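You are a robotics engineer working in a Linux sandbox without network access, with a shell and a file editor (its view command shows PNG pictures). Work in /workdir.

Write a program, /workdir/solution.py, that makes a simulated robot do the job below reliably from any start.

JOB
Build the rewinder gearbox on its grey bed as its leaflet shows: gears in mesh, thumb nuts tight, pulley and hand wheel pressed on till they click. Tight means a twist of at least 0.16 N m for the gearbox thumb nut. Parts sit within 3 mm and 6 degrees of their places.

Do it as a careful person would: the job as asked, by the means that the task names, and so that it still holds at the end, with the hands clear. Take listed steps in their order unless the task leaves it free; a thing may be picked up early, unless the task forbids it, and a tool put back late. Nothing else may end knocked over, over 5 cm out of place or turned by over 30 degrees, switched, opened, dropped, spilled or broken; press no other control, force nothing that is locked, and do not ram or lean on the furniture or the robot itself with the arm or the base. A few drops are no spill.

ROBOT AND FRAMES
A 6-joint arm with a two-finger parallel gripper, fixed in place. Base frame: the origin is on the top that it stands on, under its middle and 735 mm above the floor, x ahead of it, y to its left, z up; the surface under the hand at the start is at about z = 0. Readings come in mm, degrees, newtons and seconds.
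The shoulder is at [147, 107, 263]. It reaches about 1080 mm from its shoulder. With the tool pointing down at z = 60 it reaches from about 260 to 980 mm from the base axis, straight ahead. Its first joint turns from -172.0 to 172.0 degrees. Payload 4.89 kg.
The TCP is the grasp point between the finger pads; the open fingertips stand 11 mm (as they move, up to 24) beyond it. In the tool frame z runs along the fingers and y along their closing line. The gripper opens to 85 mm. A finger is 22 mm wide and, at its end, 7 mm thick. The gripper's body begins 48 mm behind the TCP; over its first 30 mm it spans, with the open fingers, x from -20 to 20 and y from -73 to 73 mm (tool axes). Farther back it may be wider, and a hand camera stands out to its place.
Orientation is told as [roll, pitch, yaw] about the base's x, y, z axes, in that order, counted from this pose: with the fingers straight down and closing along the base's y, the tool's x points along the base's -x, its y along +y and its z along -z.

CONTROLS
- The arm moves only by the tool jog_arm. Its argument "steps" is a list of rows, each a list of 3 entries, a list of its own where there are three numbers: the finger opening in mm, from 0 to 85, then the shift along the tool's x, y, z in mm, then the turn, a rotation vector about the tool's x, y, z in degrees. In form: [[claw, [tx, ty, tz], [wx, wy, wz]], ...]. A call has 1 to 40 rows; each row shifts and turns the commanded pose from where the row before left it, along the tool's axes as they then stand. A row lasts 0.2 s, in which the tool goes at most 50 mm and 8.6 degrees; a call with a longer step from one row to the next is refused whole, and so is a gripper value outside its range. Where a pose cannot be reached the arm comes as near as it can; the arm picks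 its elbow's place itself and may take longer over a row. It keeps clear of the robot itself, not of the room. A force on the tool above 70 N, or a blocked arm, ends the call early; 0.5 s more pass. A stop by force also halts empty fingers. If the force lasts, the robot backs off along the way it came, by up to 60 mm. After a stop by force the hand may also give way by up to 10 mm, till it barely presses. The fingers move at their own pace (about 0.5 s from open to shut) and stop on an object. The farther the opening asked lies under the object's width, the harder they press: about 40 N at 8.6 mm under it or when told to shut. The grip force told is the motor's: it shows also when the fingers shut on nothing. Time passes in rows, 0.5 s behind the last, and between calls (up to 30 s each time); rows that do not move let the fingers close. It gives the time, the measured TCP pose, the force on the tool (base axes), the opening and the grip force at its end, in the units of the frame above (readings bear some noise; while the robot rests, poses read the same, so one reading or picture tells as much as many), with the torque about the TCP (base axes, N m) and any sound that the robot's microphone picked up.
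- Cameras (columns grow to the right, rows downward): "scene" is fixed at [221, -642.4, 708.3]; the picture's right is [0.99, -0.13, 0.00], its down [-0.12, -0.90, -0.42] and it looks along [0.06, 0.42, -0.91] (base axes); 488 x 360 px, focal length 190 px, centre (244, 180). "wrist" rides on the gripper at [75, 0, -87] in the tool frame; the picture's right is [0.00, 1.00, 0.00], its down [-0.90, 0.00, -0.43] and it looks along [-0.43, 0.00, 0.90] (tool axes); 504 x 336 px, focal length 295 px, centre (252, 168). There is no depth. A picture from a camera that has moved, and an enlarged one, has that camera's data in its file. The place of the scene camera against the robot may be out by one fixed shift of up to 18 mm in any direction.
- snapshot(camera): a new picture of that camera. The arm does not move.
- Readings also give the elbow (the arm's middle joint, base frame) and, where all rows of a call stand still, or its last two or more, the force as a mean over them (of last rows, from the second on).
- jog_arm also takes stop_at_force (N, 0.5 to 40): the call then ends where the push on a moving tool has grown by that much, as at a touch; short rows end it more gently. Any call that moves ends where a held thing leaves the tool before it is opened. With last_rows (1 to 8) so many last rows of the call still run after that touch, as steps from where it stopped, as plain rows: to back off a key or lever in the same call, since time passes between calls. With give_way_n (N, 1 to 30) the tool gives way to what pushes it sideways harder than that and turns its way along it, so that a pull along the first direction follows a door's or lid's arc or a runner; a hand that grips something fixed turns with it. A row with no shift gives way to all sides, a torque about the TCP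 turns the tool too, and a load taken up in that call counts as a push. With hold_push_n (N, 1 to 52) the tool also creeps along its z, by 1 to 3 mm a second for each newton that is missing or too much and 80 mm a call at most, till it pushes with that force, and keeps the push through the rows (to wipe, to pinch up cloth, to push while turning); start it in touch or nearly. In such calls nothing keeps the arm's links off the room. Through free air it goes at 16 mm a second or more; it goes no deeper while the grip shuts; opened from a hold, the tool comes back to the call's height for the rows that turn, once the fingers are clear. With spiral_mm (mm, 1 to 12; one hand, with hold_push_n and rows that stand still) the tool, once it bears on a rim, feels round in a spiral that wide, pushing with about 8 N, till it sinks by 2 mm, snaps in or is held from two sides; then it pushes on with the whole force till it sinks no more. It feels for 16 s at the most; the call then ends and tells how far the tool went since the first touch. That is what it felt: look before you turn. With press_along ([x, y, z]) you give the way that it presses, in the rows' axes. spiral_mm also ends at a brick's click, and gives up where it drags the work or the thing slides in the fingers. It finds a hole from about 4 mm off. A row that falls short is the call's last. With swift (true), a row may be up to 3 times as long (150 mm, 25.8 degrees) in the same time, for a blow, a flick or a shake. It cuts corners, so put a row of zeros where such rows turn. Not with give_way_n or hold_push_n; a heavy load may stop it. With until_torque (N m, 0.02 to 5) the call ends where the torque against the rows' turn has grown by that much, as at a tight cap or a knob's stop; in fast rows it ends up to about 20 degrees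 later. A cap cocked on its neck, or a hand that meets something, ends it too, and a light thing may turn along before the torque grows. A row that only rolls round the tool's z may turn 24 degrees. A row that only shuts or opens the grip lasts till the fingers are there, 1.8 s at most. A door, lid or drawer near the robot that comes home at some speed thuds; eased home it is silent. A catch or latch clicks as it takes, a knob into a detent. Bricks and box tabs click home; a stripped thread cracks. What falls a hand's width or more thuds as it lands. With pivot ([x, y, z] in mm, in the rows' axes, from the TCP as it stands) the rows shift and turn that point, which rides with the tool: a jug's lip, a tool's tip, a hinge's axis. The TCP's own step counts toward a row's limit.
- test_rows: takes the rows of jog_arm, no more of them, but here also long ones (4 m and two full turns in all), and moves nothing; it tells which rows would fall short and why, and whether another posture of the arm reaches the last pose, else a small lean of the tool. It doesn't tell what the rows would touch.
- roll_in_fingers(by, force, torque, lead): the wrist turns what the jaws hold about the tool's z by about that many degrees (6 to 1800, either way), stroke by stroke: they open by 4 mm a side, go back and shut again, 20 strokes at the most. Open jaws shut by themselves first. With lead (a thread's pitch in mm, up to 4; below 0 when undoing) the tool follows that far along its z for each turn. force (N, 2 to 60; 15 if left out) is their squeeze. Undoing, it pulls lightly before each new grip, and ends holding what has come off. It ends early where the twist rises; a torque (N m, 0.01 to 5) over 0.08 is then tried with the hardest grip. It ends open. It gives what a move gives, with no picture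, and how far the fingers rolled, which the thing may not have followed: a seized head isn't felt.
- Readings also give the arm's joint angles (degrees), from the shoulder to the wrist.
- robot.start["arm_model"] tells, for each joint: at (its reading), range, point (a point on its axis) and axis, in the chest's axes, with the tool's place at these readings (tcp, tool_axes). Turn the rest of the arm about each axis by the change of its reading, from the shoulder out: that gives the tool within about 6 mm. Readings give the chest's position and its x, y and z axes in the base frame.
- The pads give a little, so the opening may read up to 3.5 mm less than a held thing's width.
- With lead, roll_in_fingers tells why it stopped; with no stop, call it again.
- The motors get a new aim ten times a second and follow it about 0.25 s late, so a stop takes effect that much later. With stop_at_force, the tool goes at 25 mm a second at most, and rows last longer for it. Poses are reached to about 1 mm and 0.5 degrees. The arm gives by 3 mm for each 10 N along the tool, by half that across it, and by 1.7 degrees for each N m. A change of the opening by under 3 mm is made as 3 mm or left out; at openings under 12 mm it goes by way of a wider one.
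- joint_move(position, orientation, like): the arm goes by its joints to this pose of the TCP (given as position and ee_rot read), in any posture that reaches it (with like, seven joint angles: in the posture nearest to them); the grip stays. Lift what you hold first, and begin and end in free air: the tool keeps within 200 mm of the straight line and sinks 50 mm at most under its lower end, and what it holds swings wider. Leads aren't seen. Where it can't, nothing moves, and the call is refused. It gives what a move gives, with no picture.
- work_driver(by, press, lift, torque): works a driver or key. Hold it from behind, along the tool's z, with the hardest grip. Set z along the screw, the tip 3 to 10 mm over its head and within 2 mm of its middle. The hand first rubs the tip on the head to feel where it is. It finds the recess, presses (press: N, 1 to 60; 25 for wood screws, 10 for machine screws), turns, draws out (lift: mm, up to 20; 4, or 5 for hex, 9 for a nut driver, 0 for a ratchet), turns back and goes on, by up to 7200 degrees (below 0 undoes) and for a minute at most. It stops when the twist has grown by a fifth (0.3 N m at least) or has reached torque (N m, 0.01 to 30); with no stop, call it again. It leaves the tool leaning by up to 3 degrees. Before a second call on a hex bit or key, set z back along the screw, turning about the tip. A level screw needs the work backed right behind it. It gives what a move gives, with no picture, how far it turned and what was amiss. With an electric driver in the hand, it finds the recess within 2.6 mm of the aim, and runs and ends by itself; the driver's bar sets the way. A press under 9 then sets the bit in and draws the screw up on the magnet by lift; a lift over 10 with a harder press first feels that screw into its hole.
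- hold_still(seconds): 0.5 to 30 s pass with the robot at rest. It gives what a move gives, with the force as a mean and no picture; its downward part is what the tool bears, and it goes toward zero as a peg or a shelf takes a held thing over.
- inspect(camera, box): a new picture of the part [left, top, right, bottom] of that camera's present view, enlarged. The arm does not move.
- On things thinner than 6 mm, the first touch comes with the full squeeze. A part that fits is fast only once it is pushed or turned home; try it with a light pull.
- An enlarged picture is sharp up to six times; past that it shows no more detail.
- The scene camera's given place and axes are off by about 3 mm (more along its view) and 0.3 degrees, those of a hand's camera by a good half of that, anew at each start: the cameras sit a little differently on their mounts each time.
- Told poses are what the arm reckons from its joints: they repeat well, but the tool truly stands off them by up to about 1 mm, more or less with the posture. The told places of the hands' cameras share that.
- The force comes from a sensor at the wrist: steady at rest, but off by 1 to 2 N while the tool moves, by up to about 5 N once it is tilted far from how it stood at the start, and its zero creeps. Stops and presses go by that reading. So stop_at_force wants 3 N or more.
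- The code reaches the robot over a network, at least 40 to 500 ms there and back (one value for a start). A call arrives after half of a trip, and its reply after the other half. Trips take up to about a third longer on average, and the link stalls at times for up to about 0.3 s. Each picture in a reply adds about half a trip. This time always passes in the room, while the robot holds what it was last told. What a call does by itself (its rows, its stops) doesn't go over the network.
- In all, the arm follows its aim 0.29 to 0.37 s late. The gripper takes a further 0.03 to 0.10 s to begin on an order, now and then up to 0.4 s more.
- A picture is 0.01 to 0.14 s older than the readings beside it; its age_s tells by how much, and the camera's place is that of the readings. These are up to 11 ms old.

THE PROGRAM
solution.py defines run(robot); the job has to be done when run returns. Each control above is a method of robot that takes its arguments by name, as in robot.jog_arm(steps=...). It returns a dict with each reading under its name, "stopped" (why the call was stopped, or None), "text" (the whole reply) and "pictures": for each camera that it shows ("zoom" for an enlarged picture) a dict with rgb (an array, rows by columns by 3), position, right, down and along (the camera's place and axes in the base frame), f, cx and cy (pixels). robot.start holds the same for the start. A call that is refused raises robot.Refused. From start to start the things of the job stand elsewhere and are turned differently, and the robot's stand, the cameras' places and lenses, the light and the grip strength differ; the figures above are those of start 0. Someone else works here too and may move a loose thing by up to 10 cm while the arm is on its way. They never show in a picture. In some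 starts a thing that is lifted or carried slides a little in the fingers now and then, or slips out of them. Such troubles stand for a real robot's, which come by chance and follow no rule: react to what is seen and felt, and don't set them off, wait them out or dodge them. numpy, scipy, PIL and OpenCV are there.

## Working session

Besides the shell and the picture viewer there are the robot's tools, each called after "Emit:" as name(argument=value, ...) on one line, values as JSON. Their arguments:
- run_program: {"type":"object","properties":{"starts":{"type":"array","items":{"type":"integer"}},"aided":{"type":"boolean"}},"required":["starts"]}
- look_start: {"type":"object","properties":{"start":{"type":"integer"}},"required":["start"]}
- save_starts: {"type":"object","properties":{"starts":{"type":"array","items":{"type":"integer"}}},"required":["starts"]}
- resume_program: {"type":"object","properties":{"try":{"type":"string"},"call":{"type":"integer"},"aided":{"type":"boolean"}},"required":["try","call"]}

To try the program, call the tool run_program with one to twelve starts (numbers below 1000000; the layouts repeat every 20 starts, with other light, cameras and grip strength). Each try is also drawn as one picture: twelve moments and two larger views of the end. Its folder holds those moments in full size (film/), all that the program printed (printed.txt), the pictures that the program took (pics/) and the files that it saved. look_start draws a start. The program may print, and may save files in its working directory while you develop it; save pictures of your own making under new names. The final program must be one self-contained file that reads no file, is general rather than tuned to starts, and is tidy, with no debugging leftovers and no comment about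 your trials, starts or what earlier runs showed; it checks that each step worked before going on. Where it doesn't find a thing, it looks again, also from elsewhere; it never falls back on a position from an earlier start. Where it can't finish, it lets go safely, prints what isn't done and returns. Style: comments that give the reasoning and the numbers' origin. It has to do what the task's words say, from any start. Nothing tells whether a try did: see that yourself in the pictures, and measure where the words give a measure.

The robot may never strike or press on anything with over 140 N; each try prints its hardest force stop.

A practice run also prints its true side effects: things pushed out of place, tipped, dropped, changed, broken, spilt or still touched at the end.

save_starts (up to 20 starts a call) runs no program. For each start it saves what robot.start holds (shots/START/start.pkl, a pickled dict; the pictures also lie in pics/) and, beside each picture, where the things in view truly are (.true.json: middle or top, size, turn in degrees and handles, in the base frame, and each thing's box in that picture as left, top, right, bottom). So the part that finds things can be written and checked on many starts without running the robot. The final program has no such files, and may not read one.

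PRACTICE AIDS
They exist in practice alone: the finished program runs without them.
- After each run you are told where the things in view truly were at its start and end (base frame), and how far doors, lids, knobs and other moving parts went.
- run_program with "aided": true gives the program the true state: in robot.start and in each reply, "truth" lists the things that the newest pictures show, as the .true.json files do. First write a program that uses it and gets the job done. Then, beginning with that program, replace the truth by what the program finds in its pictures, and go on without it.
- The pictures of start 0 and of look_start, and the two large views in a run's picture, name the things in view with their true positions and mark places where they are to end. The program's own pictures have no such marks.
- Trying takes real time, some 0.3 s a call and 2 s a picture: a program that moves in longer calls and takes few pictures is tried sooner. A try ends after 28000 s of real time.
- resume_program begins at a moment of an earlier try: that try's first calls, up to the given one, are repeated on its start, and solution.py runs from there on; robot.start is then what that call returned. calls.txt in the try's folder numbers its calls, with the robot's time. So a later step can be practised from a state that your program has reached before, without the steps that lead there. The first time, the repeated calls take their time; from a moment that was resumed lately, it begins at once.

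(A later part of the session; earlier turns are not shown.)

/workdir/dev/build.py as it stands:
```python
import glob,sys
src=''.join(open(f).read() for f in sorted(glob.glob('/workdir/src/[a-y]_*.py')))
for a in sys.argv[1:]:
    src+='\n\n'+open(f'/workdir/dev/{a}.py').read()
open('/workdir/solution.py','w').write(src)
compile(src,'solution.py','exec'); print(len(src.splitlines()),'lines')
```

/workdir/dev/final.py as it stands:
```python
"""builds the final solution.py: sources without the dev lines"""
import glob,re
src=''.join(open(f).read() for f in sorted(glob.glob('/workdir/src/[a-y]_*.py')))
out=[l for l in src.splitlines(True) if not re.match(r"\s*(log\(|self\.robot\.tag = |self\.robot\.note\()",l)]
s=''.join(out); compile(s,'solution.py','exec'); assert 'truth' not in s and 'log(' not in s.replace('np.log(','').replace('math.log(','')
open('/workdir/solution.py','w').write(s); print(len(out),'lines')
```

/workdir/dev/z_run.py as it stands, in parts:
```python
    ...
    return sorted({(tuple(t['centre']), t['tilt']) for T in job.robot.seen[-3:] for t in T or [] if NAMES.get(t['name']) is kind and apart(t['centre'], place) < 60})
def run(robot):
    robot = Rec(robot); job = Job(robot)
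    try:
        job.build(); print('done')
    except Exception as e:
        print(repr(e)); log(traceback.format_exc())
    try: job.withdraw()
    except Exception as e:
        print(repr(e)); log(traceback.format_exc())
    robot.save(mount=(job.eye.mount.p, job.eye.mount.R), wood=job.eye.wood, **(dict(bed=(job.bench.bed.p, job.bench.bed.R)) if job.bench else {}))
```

Emit:
run_program(starts=[0,15,2,3,4,6,7,8,10,14,17,19], aided=true)

```text
start 0: the program ran to its end; ended at 108 s after 93 calls; force stops 0; side effects: none; picture: runs/030_start0/film.png
truly, at the start (base frame, mm): purple gear wheel middle [677.0, -606.0, 31.0], turned 49.0 degrees; green gear wheel middle [337.0, -111.0, 10.0], turned -48.0 degrees; yellow gear wheel middle [763.0, -530.0, 10.0], turned 40.0 degrees; steel shaft middle [504.0, -245.0, 40.0], turned -17.0 degrees; orange gear wheel middle [384.0, -25.0, 16.0], turned -109.0 degrees; cover pillar middle [683.0, -460.0, 25.0], turned -88.0 degrees; cover pillar middle [540.0, -615.0, 25.0], turned 13.0 degrees; gearbox cover middle [409.0, -528.0, 4.0], turned -70.0 degrees; gearbox thumb nut middle [478.0, -443.0, 7.0], turned 23.0 degrees; gearbox thumb nut middle [875.0, -353.0, 7.0], turned -139.0 degrees; belt pulley middle [619.0, -326.0, 7.0], turned 21.0 degrees; hand wheel middle [599.0, -676.0, 19.0], turned 119.0 degrees; gearbox leaflet middle [686.0, -181.0, 133.0], turned -44.0 degrees; shaft rack middle [455.0, -230.0, 10.0], turned -17.0 degrees
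truly, at the end (base frame, mm): short gear spacer middle [401.0, -370.0, 4.0], turned -22.0 degrees; purple gear wheel middle [677.0, -606.0, 31.0], turned 49.0 degrees; green gear wheel middle [337.0, -111.0, 10.0], turned -48.0 degrees; yellow gear wheel middle [763.0, -530.0, 10.0], turned 40.0 degrees; steel shaft middle [485.0, -336.0, 42.0], turned -14.0 degrees; orange gear wheel middle [384.0, -25.0, 16.0], turned -109.0 degrees; cover pillar middle [683.0, -460.0, 25.0], turned -88.0 degrees; cover pillar middle [540.0, -615.0, 25.0], turned 13.0 degrees; gearbox cover middle [409.0, -528.0, 4.0], turned -70.0 degrees; gearbox thumb nut middle [478.0, -443.0, 7.0], turned 23.0 degrees; gearbox thumb nut middle [875.0, -353.0, 7.0], turned -139.0 degrees; belt pulley middle [619.0, -326.0, 7.0], turned 21.0 degrees; hand wheel middle [599.0, -676.0, 19.0], turned 119.0 degrees; shaft rack middle [455.0, -230.0, 10.0], turned -17.0 degrees; gearbox leaflet middle [686.0, -181.0, 133.0], turned -44.0 degrees
NameError("name 'truth_of' is not defined")

start 15: the program ran to its end; ended at 116 s after 99 calls; force stops 0; side effects: none; picture: runs/030_start15/film.png
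truly, at the start (base frame, mm): steel shaft middle [857.0, -411.0, 40.0], turned 177.0 degrees; short gear spacer middle [587.0, -243.0, 4.0], turned 108.0 degrees; purple gear wheel middle [303.0, -249.0, 31.0], turned 169.0 degrees; steel shaft middle [823.0, -409.0, 40.0], turned 177.0 degrees; green gear wheel middle [899.0, -302.0, 10.0], turned -81.0 degrees; steel shaft middle [789.0, -407.0, 40.0], turned 177.0 degrees; long gear spacer middle [422.0, -136.0, 14.0], turned 7.0 degrees; yellow gear wheel middle [441.0, -51.0, 10.0], turned 78.0 degrees; steel shaft middle [755.0, -406.0, 40.0], turned 177.0 degrees; orange gear wheel middle [795.0, -333.0, 16.0], turned -29.0 degrees; cover pillar middle [494.0, -368.0, 25.0], turned -92.0 degrees; cover pillar middle [163.0, -303.0, 25.0], turned 109.0 degrees; gearbox cover middle [841.0, -96.0, 4.0], turned 159.0 degrees; gearbox thumb nut middle [526.0, -106.0, 7.0], turned 162.0 degrees; gearbox thumb nut middle [384.0, -290.0, 7.0], turned -115.0 degrees; belt pulley middle [338.0, -354.0, 7.0], turned -76.0 degrees
truly, at the end (base frame, mm): steel shaft middle [619.0, -305.0, 42.0], turned 167.0 degrees; short gear spacer middle [587.0, -243.0, 4.0], turned 108.0 degrees; purple gear wheel middle [303.0, -249.0, 31.0], turned 169.0 degrees; steel shaft middle [823.0, -409.0, 40.0], turned 177.0 degrees; medium gear spacer middle [973.0, -265.0, 9.0], turned 71.0 degrees; green gear wheel middle [899.0, -302.0, 10.0], turned -81.0 degrees; steel shaft middle [789.0, -407.0, 40.0], turned 177.0 degrees; long gear spacer middle [422.0, -136.0, 14.0], turned 7.0 degrees; yellow gear wheel middle [441.0, -51.0, 10.0], turned 78.0 degrees; steel shaft middle [755.0, -406.0, 40.0], turned 177.0 degrees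; orange gear wheel middle [795.0, -333.0, 16.0], turned -29.0 degrees; cover pillar middle [494.0, -368.0, 25.0], turned -92.0 degrees; cover pillar middle [163.0, -303.0, 25.0], turned 109.0 degrees; gearbox cover middle [841.0, -96.0, 4.0], turned 159.0 degrees; gearbox thumb nut middle [526.0, -106.0, 7.0], turned 162.0 degrees; gearbox thumb nut middle [384.0, -290.0, 7.0], turned -115.0 degrees
NameError("name 'truth_of' is not defined")

start 2: the program ran to its end; ended at 141 s after 109 calls; force stops 0; side effects: none; picture: runs/030_start2/film.png
truly, at the start (base frame, mm): steel shaft middle [323.0, -113.0, 40.0], turned -37.0 degrees; short gear spacer middle [460.0, -224.0, 4.0], turned -60.0 degrees; purple gear wheel middle [729.0, -635.0, 31.0], turned 55.0 degrees; steel shaft middle [350.0, -134.0, 40.0], turned -37.0 degrees; medium gear spacer middle [323.0, -358.0, 9.0], turned 126.0 degrees; green gear wheel middle [253.0, -395.0, 10.0], turned -52.0 degrees; steel shaft middle [378.0, -154.0, 40.0], turned -37.0 degrees; long gear spacer middle [290.0, -342.0, 14.0], turned 117.0 degrees; yellow gear wheel middle [863.0, -432.0, 10.0], turned 83.0 degrees; steel shaft middle [405.0, -174.0, 40.0], turned -37.0 degrees; extra long gear spacer middle [297.0, -272.0, 19.0], turned 68.0 degrees; orange gear wheel middle [257.0, -65.0, 16.0], turned 160.0 degrees; cover pillar middle [634.0, -576.0, 25.0], turned 93.0 degrees; cover pillar middle [569.0, -578.0, 25.0], turned 132.0 degrees; gearbox cover middle [429.0, -480.0, 4.0], turned -25.0 degrees; gearbox thumb nut middle [661.0, -708.0, 7.0], turned 101.0 degrees
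truly, at the end (base frame, mm): steel shaft middle [323.0, -113.0, 40.0], turned -37.0 degrees; short gear spacer middle [460.0, -224.0, 4.0], turned -60.0 degrees; purple gear wheel middle [729.0, -635.0, 31.0], turned 55.0 degrees; steel shaft middle [350.0, -134.0, 40.0], turned -37.0 degrees; medium gear spacer middle [323.0, -358.0, 9.0], turned 126.0 degrees; green gear wheel middle [253.0, -395.0, 10.0], turned -52.0 degrees; steel shaft middle [378.0, -154.0, 40.0], turned -37.0 degrees; long gear spacer middle [290.0, -342.0, 14.0], turned 117.0 degrees; yellow gear wheel middle [863.0, -432.0, 10.0], turned 83.0 degrees; steel shaft middle [554.0, -196.0, 4.0], turned 42.0 degrees; extra long gear spacer middle [297.0, -272.0, 19.0], turned 68.0 degrees; orange gear wheel middle [257.0, -65.0, 16.0], turned 160.0 degrees; cover pillar middle [634.0, -576.0, 25.0], turned 93.0 degrees; cover pillar middle [569.0, -578.0, 25.0], turned 132.0 degrees; gearbox cover middle [429.0, -480.0, 4.0], turned -25.0 degrees; gearbox thumb nut middle [661.0, -708.0, 7.0], turned 101.0 degrees
NameError("name 'truth_of' is not defined")

start 3: the program ran to its end; ended at 140 s after 101 calls; force stops 0; side effects: none; picture: runs/030_start3/film.png
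truly, at the start (base frame, mm): purple gear wheel middle [689.0, -572.0, 31.0], turned -104.0 degrees; medium gear spacer middle [269.0, -234.0, 9.0], turned -1.0 degrees; green gear wheel middle [357.0, -392.0, 10.0], turned 61.0 degrees; yellow gear wheel middle [520.0, -616.0, 10.0], turned -57.0 degrees; steel shaft middle [462.0, -178.0, 40.0], turned -62.0 degrees; extra long gear spacer middle [581.0, -156.0, 19.0], turned 144.0 degrees; orange gear wheel middle [308.0, -67.0, 16.0], turned -45.0 degrees; cover pillar middle [785.0, -560.0, 25.0], turned -49.0 degrees; cover pillar middle [621.0, -183.0, 25.0], turned 34.0 degrees; gearbox cover middle [459.0, -321.0, 4.0], turned -49.0 degrees; gearbox thumb nut middle [440.0, -418.0, 7.0], turned 67.0 degrees; gearbox thumb nut middle [737.0, -335.0, 7.0], turned 66.0 degrees; belt pulley middle [752.0, -492.0, 7.0], turned 176.0 degrees; hand wheel middle [904.0, -365.0, 19.0], turned 118.0 degrees
truly, at the end (base frame, mm): short gear spacer middle [741.0, -397.0, 4.0], turned 22.0 degrees; purple gear wheel middle [689.0, -572.0, 31.0], turned -104.0 degrees; green gear wheel middle [357.0, -392.0, 10.0], turned 61.0 degrees; long gear spacer middle [626.0, -234.0, 14.0], turned -146.0 degrees; yellow gear wheel middle [520.0, -616.0, 10.0], turned -57.0 degrees; steel shaft middle [555.0, -266.0, 42.0], turned -65.0 degrees; cover pillar middle [785.0, -560.0, 25.0], turned -49.0 degrees; cover pillar middle [621.0, -183.0, 25.0], turned 34.0 degrees; gearbox cover middle [459.0, -321.0, 4.0], turned -49.0 degrees; gearbox thumb nut middle [440.0, -418.0, 7.0], turned 67.0 degrees; gearbox thumb nut middle [737.0, -335.0, 7.0], turned 66.0 degrees; belt pulley middle [752.0, -492.0, 7.0], turned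 176.0 degrees; hand wheel middle [904.0, -365.0, 19.0], turned 118.0 degrees; shaft rack middle [437.0, -133.0, 10.0], turned -62.0 degrees; gearbox leaflet middle [727.0, -99.0, 133.0], turned -44.0 degrees
NameError("name 'truth_of' is not defined")

start 4: the program ran to its end; ended at 138 s after 100 calls; force stops 0; side effects: none; picture: runs/030_start4/film.png
truly, at the start (base frame, mm): steel shaft middle [467.0, -139.0, 40.0], turned -30.0 degrees; short gear spacer middle [397.0, -296.0, 4.0], turned 121.0 degrees; purple gear wheel middle [819.0, -575.0, 31.0], turned 110.0 degrees; steel shaft middle [496.0, -156.0, 40.0], turned -30.0 degrees; medium gear spacer middle [445.0, -364.0, 9.0], turned 32.0 degrees; green gear wheel middle [326.0, -363.0, 10.0], turned 74.0 degrees; steel shaft middle [526.0, -173.0, 40.0], turned -30.0 degrees; long gear spacer middle [421.0, -175.0, 14.0], turned -73.0 degrees; yellow gear wheel middle [918.0, -399.0, 10.0], turned -114.0 degrees; steel shaft middle [555.0, -190.0, 40.0], turned -30.0 degrees; extra long gear spacer middle [237.0, -210.0, 19.0], turned -24.0 degrees; orange gear wheel middle [186.0, -168.0, 16.0], turned 123.0 degrees; cover pillar middle [704.0, -565.0, 25.0], turned 11.0 degrees; cover pillar middle [544.0, -498.0, 25.0], turned 138.0 degrees; gearbox cover middle [429.0, -536.0, 4.0], turned -8.0 degrees; gearbox thumb nut middle [608.0, -707.0, 7.0], turned 94.0 degrees
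truly, at the end (base frame, mm): purple gear wheel middle [819.0, -575.0, 31.0], turned 110.0 degrees; medium gear spacer middle [445.0, -364.0, 9.0], turned 32.0 degrees; green gear wheel middle [326.0, -363.0, 10.0], turned 74.0 degrees; yellow gear wheel middle [918.0, -399.0, 10.0], turned -114.0 degrees; steel shaft middle [520.0, -301.0, 42.0], turned -35.0 degrees; extra long gear spacer middle [237.0, -210.0, 19.0], turned -24.0 degrees; orange gear wheel middle [186.0, -168.0, 16.0], turned 123.0 degrees; cover pillar middle [704.0, -565.0, 25.0], turned 11.0 degrees; cover pillar middle [544.0, -498.0, 25.0], turned 138.0 degrees; gearbox cover middle [429.0, -536.0, 4.0], turned -8.0 degrees; gearbox thumb nut middle [608.0, -707.0, 7.0], turned 94.0 degrees; gearbox thumb nut middle [670.0, -533.0, 7.0], turned -107.0 degrees; belt pulley middle [713.0, -374.0, 7.0], turned -117.0 degrees; hand wheel middle [738.0, -635.0, 19.0], turned 58.0 degrees; shaft rack middle [511.0, -165.0, 10.0], turned -30.0 degrees; gearbox leaflet middle [705.0, -140.0, 133.0], turned -46.0 degrees
NameError("name 'truth_of' is not defined")

start 6: the program ran to its end; ended at 152 s after 101 calls; force stops 0; side effects: none; picture: runs/030_start6/film.png
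truly, at the start (base frame, mm): short gear spacer middle [366.0, -218.0, 4.0], turned 152.0 degrees; purple gear wheel middle [818.0, -258.0, 31.0], turned -54.0 degrees; green gear wheel middle [520.0, -194.0, 10.0], turned -113.0 degrees; long gear spacer middle [339.0, -181.0, 14.0], turned -31.0 degrees; yellow gear wheel middle [877.0, -522.0, 10.0], turned 55.0 degrees; extra long gear spacer middle [530.0, 128.0, 19.0], turned 9.0 degrees; orange gear wheel middle [574.0, 53.0, 16.0], turned 30.0 degrees; cover pillar middle [873.0, -381.0, 25.0], turned 157.0 degrees; cover pillar middle [838.0, -469.0, 25.0], turned -159.0 degrees; gearbox cover middle [559.0, -505.0, 4.0], turned 148.0 degrees; gearbox thumb nut middle [618.0, -83.0, 7.0], turned 129.0 degrees; gearbox thumb nut middle [578.0, -266.0, 7.0], turned 142.0 degrees; belt pulley middle [964.0, -397.0, 7.0], turned 7.0 degrees; hand wheel middle [653.0, -440.0, 19.0], turned -42.0 degrees
truly, at the end (base frame, mm): purple gear wheel middle [818.0, -258.0, 31.0], turned -54.0 degrees; green gear wheel middle [520.0, -194.0, 10.0], turned -113.0 degrees; long gear spacer middle [339.0, -181.0, 14.0], turned -31.0 degrees; yellow gear wheel middle [877.0, -522.0, 10.0], turned 55.0 degrees; steel shaft middle [626.0, -195.0, 42.0], turned -29.0 degrees; extra long gear spacer middle [530.0, 128.0, 19.0], turned 9.0 degrees; orange gear wheel middle [574.0, 53.0, 16.0], turned 30.0 degrees; cover pillar middle [873.0, -381.0, 25.0], turned 157.0 degrees; cover pillar middle [838.0, -469.0, 25.0], turned -159.0 degrees; gearbox cover middle [559.0, -505.0, 4.0], turned 148.0 degrees; gearbox thumb nut middle [618.0, -83.0, 7.0], turned 129.0 degrees; gearbox thumb nut middle [578.0, -266.0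, 7.0], turned 142.0 degrees; belt pulley middle [964.0, -397.0, 7.0], turned 7.0 degrees; hand wheel middle [653.0, -440.0, 19.0], turned -42.0 degrees; gearbox leaflet middle [847.0, -69.0, 133.0], turned -43.0 degrees; shaft rack middle [453.0, -47.0, 10.0], turned -24.0 degrees
NameError("name 'truth_of' is not defined")

start 7: the program ran to its end; ended at 139 s after 101 calls; force stops 0; side effects: none; picture: runs/030_start7/film.png
truly, at the start (base frame, mm): purple gear wheel middle [647.0, -530.0, 31.0], turned -152.0 degrees; green gear wheel middle [240.0, -264.0, 10.0], turned -141.0 degrees; steel shaft middle [420.0, -164.0, 40.0], turned -48.0 degrees; yellow gear wheel middle [560.0, -624.0, 10.0], turned -49.0 degrees; steel shaft middle [443.0, -189.0, 40.0], turned -48.0 degrees; orange gear wheel middle [249.0, -109.0, 16.0], turned -178.0 degrees; cover pillar middle [561.0, -338.0, 25.0], turned -20.0 degrees; cover pillar middle [478.0, -465.0, 25.0], turned 57.0 degrees; gearbox cover middle [345.0, -554.0, 4.0], turned -141.0 degrees; gearbox thumb nut middle [520.0, -265.0, 7.0], turned -19.0 degrees; gearbox thumb nut middle [540.0, -536.0, 7.0], turned -22.0 degrees; belt pulley middle [727.0, -687.0, 7.0], turned -163.0 degrees; hand wheel middle [766.0, -495.0, 19.0], turned -59.0 degrees; gearbox leaflet middle [659.0, -179.0, 133.0], turned -48.0 degrees; shaft rack middle [408.0, -152.0, 10.0], turned -48.0 degrees
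truly, at the end (base frame, mm): short gear spacer middle [298.0, -444.0, 4.0], turned 173.0 degrees; purple gear wheel middle [647.0, -530.0, 31.0], turned -152.0 degrees; medium gear spacer middle [351.0, -390.0, 9.0], turned 20.0 degrees; green gear wheel middle [240.0, -264.0, 10.0], turned -141.0 degrees; yellow gear wheel middle [560.0, -624.0, 10.0], turned -49.0 degrees; steel shaft middle [485.0, -336.0, 42.0], turned -59.0 degrees; extra long gear spacer middle [380.0, -373.0, 19.0], turned -44.0 degrees; cover pillar middle [561.0, -338.0, 25.0], turned -20.0 degrees; cover pillar middle [478.0, -465.0, 25.0], turned 57.0 degrees; gearbox cover middle [345.0, -554.0, 4.0], turned -141.0 degrees; gearbox thumb nut middle [540.0, -536.0, 7.0], turned -22.0 degrees; belt pulley middle [727.0, -687.0, 7.0], turned -163.0 degrees; hand wheel middle [766.0, -495.0, 19.0], turned -59.0 degrees; gearbox leaflet middle [659.0, -179.0, 133.0], turned -48.0 degrees
NameError("name 'truth_of' is not defined")

start 8: the program ran to its end; ended at 116 s after 100 calls; force stops 0; side effects: none; picture: runs/030_start8/film.png
truly, at the start (base frame, mm): steel shaft middle [396.0, -204.0, 40.0], turned -79.0 degrees; short gear spacer middle [237.0, -120.0, 4.0], turned 100.0 degrees; purple gear wheel middle [445.0, -598.0, 31.0], turned -114.0 degrees; steel shaft middle [403.0, -238.0, 40.0], turned -79.0 degrees; medium gear spacer middle [388.0, -397.0, 9.0], turned -69.0 degrees; green gear wheel middle [404.0, 7.0, 10.0], turned 136.0 degrees; steel shaft middle [409.0, -271.0, 40.0], turned -79.0 degrees; long gear spacer middle [294.0, -103.0, 14.0], turned -127.0 degrees; yellow gear wheel middle [742.0, -533.0, 10.0], turned -50.0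 degrees; steel shaft middle [416.0, -304.0, 40.0], turned -79.0 degrees; extra long gear spacer middle [312.0, -322.0, 19.0], turned -166.0 degrees; orange gear wheel middle [242.0, -261.0, 16.0], turned -179.0 degrees; cover pillar middle [584.0, -220.0, 25.0], turned 65.0 degrees; cover pillar middle [661.0, -305.0, 25.0], turned 146.0 degrees; gearbox cover middle [443.0, -458.0, 4.0], turned 26.0 degrees; gearbox thumb nut middle [695.0, -467.0, 7.0], turned -112.0 degrees
truly, at the end (base frame, mm): steel shaft middle [396.0, -204.0, 40.0], turned -79.0 degrees; short gear spacer middle [237.0, -120.0, 4.0], turned 100.0 degrees; purple gear wheel middle [445.0, -598.0, 31.0], turned -114.0 degrees; steel shaft middle [403.0, -238.0, 40.0], turned -79.0 degrees; medium gear spacer middle [388.0, -397.0, 9.0], turned -69.0 degrees; green gear wheel middle [404.0, 7.0, 10.0], turned 136.0 degrees; steel shaft middle [409.0, -271.0, 40.0], turned -79.0 degrees; long gear spacer middle [294.0, -103.0, 14.0], turned -127.0 degrees; yellow gear wheel middle [742.0, -533.0, 10.0], turned -50.0 degrees; steel shaft middle [520.0, -301.0, 42.0], turned -65.0 degrees; extra long gear spacer middle [312.0, -322.0, 19.0], turned -166.0 degrees; orange gear wheel middle [242.0, -261.0, 16.0], turned -179.0 degrees; cover pillar middle [584.0, -220.0, 25.0], turned 65.0 degrees; cover pillar middle [661.0, -305.0, 25.0], turned 146.0 degrees; gearbox cover middle [443.0, -458.0, 4.0], turned 26.0 degrees; gearbox thumb nut middle [695.0, -467.0, 7.0], turned -112.0 degrees
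NameError("name 'truth_of' is not defined")

start 10: the program ran to its end; ended at 137 s after 96 calls; force stops 0; side effects: none; picture: runs/030_start10/film.png
truly, at the start (base frame, mm): short gear spacer middle [529.0, -209.0, 4.0], turned -120.0 degrees; purple gear wheel middle [602.0, -359.0, 31.0], turned -103.0 degrees; medium gear spacer middle [369.0, -373.0, 9.0], turned 15.0 degrees; green gear wheel middle [451.0, -73.0, 10.0], turned -21.0 degrees; steel shaft middle [580.0, -11.0, 40.0], turned -32.0 degrees; yellow gear wheel middle [818.0, -456.0, 10.0], turned -93.0 degrees; steel shaft middle [608.0, -30.0, 40.0], turned -32.0 degrees; extra long gear spacer middle [353.0, -123.0, 19.0], turned -105.0 degrees; orange gear wheel middle [769.0, -201.0, 16.0], turned 98.0 degrees; cover pillar middle [516.0, -145.0, 25.0], turned 176.0 degrees; cover pillar middle [576.0, -289.0, 25.0], turned -62.0 degrees; gearbox cover middle [443.0, -252.0, 4.0], turned -40.0 degrees; gearbox thumb nut middle [535.0, -442.0, 7.0], turned 46.0 degrees; gearbox thumb nut middle [764.0, -553.0, 7.0], turned -168.0 degrees; belt pulley middle [869.0, -386.0, 7.0], turned -13.0 degrees; hand wheel middle [623.0, -614.0, 19.0], turned 110.0 degrees
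truly, at the end (base frame, mm): purple gear wheel middle [602.0, -359.0, 31.0], turned -103.0 degrees; medium gear spacer middle [369.0, -373.0, 9.0], turned 15.0 degrees; green gear wheel middle [451.0, -73.0, 10.0], turned -21.0 degrees; yellow gear wheel middle [818.0, -456.0, 10.0], turned -93.0 degrees; steel shaft middle [626.0, -195.0, 42.0], turned -48.0 degrees; extra long gear spacer middle [353.0, -123.0, 19.0], turned -105.0 degrees; orange gear wheel middle [769.0, -201.0, 16.0], turned 98.0 degrees; cover pillar middle [516.0, -145.0, 25.0], turned 176.0 degrees; cover pillar middle [576.0, -289.0, 25.0], turned -62.0 degrees; gearbox cover middle [443.0, -252.0, 4.0], turned -40.0 degrees; gearbox thumb nut middle [535.0, -442.0, 7.0], turned 46.0 degrees; gearbox thumb nut middle [764.0, -553.0, 7.0], turned -168.0 degrees; belt pulley middle [869.0, -386.0, 7.0], turned -13.0 degrees; hand wheel middle [623.0, -614.0, 19.0], turned 110.0 degrees; gearbox leaflet middle [834.0, -38.0, 133.0], turned -46.0 degrees; shaft rack middle [565.0, -2.0, 10.0], turned -32.0 degrees
NameError("name 'truth_of' is not defined")

start 14: the program ran to its end; ended at 151 s after 106 calls; force stops 0; side effects: none; picture: runs/030_start14/film.png
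truly, at the start (base frame, mm): steel shaft middle [404.0, -88.0, 40.0], turned -58.0 degrees; short gear spacer middle [705.0, -222.0, 4.0], turned -76.0 degrees; purple gear wheel middle [763.0, -695.0, 31.0], turned -77.0 degrees; medium gear spacer middle [467.0, -58.0, 9.0], turned -6.0 degrees; green gear wheel middle [534.0, 1.0, 10.0], turned 165.0 degrees; steel shaft middle [440.0, -146.0, 40.0], turned -58.0 degrees; long gear spacer middle [500.0, -82.0, 14.0], turned 22.0 degrees; yellow gear wheel middle [827.0, -355.0, 10.0], turned 128.0 degrees; steel shaft middle [458.0, -174.0, 40.0], turned -58.0 degrees; extra long gear spacer middle [342.0, -304.0, 19.0], turned 116.0 degrees; orange gear wheel middle [207.0, -105.0, 16.0], turned 133.0 degrees; cover pillar middle [854.0, -530.0, 25.0], turned 137.0 degrees; cover pillar middle [739.0, -365.0, 25.0], turned 173.0 degrees; gearbox cover middle [718.0, -491.0, 4.0], turned -44.0 degrees; gearbox thumb nut middle [559.0, -316.0, 7.0], turned -31.0 degrees; gearbox thumb nut middle [529.0, -611.0, 7.0], turned 128.0 degrees
truly, at the end (base frame, mm): steel shaft middle [404.0, -88.0, 40.0], turned -58.0 degrees; short gear spacer middle [705.0, -222.0, 4.0], turned -76.0 degrees; purple gear wheel middle [763.0, -695.0, 31.0], turned -77.0 degrees; green gear wheel middle [534.0, 1.0, 10.0], turned 165.0 degrees; steel shaft middle [440.0, -146.0, 40.0], turned -58.0 degrees; yellow gear wheel middle [827.0, -355.0, 10.0], turned 128.0 degrees; steel shaft middle [591.0, -230.0, 42.0], turned -40.0 degrees; extra long gear spacer middle [342.0, -304.0, 19.0], turned 116.0 degrees; orange gear wheel middle [207.0, -105.0, 16.0], turned 133.0 degrees; cover pillar middle [854.0, -530.0, 25.0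], turned 137.0 degrees; cover pillar middle [739.0, -365.0, 25.0], turned 173.0 degrees; gearbox cover middle [718.0, -491.0, 4.0], turned -44.0 degrees; gearbox thumb nut middle [559.0, -316.0, 7.0], turned -31.0 degrees; gearbox thumb nut middle [529.0, -611.0, 7.0], turned 128.0 degrees; belt pulley middle [718.0, -609.0, 7.0], turned -162.0 degrees; hand wheel middle [522.0, -482.0, 19.0], turned 98.0 degrees
NameError("name 'truth_of' is not defined")

start 17: the program ran to its end; ended at 133 s after 97 calls; force stops 0; side effects: none; picture: runs/030_start17/film.png
truly, at the start (base frame, mm): steel shaft middle [497.0, -53.0, 40.0], turned -15.0 degrees; short gear spacer middle [569.0, -390.0, 4.0], turned 59.0 degrees; purple gear wheel middle [904.0, -311.0, 31.0], turned -131.0 degrees; steel shaft middle [530.0, -62.0, 40.0], turned -15.0 degrees; medium gear spacer middle [475.0, -163.0, 9.0], turned -129.0 degrees; green gear wheel middle [457.0, -342.0, 10.0], turned -89.0 degrees; steel shaft middle [563.0, -70.0, 40.0], turned -15.0 degrees; yellow gear wheel middle [635.0, -292.0, 10.0], turned -39.0 degrees; steel shaft middle [596.0, -79.0, 40.0], turned -15.0 degrees; extra long gear spacer middle [304.0, -127.0, 19.0], turned -89.0 degrees; orange gear wheel middle [378.0, 8.0, 16.0], turned 147.0 degrees; cover pillar middle [814.0, -478.0, 25.0], turned -55.0 degrees; cover pillar middle [754.0, -596.0, 25.0], turned -81.0 degrees; gearbox cover middle [572.0, -318.0, 4.0], turned -47.0 degrees; gearbox thumb nut middle [728.0, -194.0, 7.0], turned 162.0 degrees; gearbox thumb nut middle [546.0, -207.0, 7.0], turned 101.0 degrees
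truly, at the end (base frame, mm): short gear spacer middle [569.0, -390.0, 4.0], turned 59.0 degrees; purple gear wheel middle [904.0, -311.0, 31.0], turned -131.0 degrees; green gear wheel middle [457.0, -342.0, 10.0], turned -89.0 degrees; long gear spacer middle [836.0, -279.0, 14.0], turned -179.0 degrees; yellow gear wheel middle [635.0, -292.0, 10.0], turned -39.0 degrees; steel shaft middle [626.0, -195.0, 42.0], turned -20.0 degrees; extra long gear spacer middle [304.0, -127.0, 19.0], turned -89.0 degrees; orange gear wheel middle [378.0, 8.0, 16.0], turned 147.0 degrees; cover pillar middle [814.0, -478.0, 25.0], turned -55.0 degrees; cover pillar middle [754.0, -596.0, 25.0], turned -81.0 degrees; gearbox cover middle [572.0, -318.0, 4.0], turned -47.0 degrees; gearbox thumb nut middle [728.0, -194.0, 7.0], turned 162.0 degrees; gearbox thumb nut middle [546.0, -207.0, 7.0], turned 101.0 degrees; belt pulley middle [914.0, -459.0, 7.0], turned 84.0 degrees; hand wheel middle [591.0, -475.0, 19.0], turned -81.0 degrees; shaft rack middle [547.0, -66.0, 10.0], turned -15.0 degrees
NameError("name 'truth_of' is not defined")

start 19: the program ran to its end; ended at 116 s after 103 calls; force stops 0; side effects: none; picture: runs/030_start19/film.png
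truly, at the start (base frame, mm): purple gear wheel middle [856.0, 220.0, 31.0], turned 51.0 degrees; medium gear spacer middle [416.0, 289.0, 9.0], turned -17.0 degrees; green gear wheel middle [493.0, -39.0, 10.0], turned 7.0 degrees; steel shaft middle [309.0, 188.0, 40.0], turned -26.0 degrees; long gear spacer middle [533.0, 281.0, 14.0], turned -1.0 degrees; yellow gear wheel middle [942.0, 221.0, 10.0], turned -96.0 degrees; steel shaft middle [340.0, 173.0, 40.0], turned -26.0 degrees; extra long gear spacer middle [688.0, 48.0, 19.0], turned -4.0 degrees; orange gear wheel middle [256.0, 411.0, 16.0], turned 65.0 degrees; cover pillar middle [529.0, 26.0, 25.0], turned -169.0 degrees; cover pillar middle [627.0, 157.0, 25.0], turned -67.0 degrees; gearbox cover middle [529.0, 89.0, 4.0], turned 9.0 degrees; gearbox thumb nut middle [697.0, -45.0, 7.0], turned -106.0 degrees; gearbox thumb nut middle [528.0, 153.0, 7.0], turned 11.0 degrees; hand wheel middle [869.0, 37.0, 19.0], turned -149.0 degrees; gearbox leaflet middle [585.0, 451.0, 133.0], turned 0.0 degrees
truly, at the end (base frame, mm): purple gear wheel middle [856.0, 220.0, 31.0], turned 51.0 degrees; green gear wheel middle [493.0, -39.0, 10.0], turned 7.0 degrees; long gear spacer middle [533.0, 281.0, 14.0], turned -1.0 degrees; yellow gear wheel middle [942.0, 221.0, 10.0], turned -96.0 degrees; steel shaft middle [531.0, 205.0, 42.0], turned -15.0 degrees; extra long gear spacer middle [688.0, 48.0, 19.0], turned -4.0 degrees; orange gear wheel middle [256.0, 411.0, 16.0], turned 65.0 degrees; cover pillar middle [529.0, 26.0, 25.0], turned -169.0 degrees; cover pillar middle [627.0, 157.0, 25.0], turned -67.0 degrees; gearbox cover middle [529.0, 89.0, 4.0], turned 9.0 degrees; gearbox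 thumb nut middle [697.0, -45.0, 7.0], turned -106.0 degrees; gearbox thumb nut middle [528.0, 153.0, 7.0], turned 11.0 degrees; belt pulley middle [891.0, 388.0, 7.0], turned -54.0 degrees; hand wheel middle [869.0, 37.0, 19.0], turned -149.0 degrees; gearbox leaflet middle [585.0, 451.0, 133.0], turned 0.0 degrees; shaft rack middle [294.0, 195.0, 10.0], turned -26.0 degrees
truly, parts that move: brown flat box lid flap turns from 90 (shut) to 0 (open) degrees: 0 at the start, 0 to 0 on the way, 0 at the end
NameError("name 'truth_of' is not defined")
```

```bash
cd /workdir; python - <<'E'
s=open('dev/z_run.py').read(); i=s.index('def run(robot)')
open('dev/rec.py','a').write(s[:i]); open('dev/z_run.py','w').write(s[i:])
open('dev/lint.py','w').write('''import dis,builtins,types
def lint(src):
    ns={}; code=compile(src,'solution.py','exec'); exec(compile(src.replace("open('dev.txt', 'w')","None"),'s','exec'),ns); bad=set()
    def walk(c):
        for i in dis.get_instructions(c):
            if i.opname=='LOAD_GLOBAL' and i.argval not in ns and not hasattr(builtins,i.argval): bad.add((c.co_name,i.argval))
        for k in c.co_consts:
            if isinstance(k,types.CodeType): walk(k)
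    walk(code); assert not bad,bad
''')
for f,v in (('build','src'),('final','s')): open(f'dev/{f}.py','a').write(f'from lint import lint; lint({v})\n')
E
python dev/final.py; python dev/build.py rec z_slip z_plan; cp -r src dev/src_v4
```

```text
2044 lines
2158 lines
```

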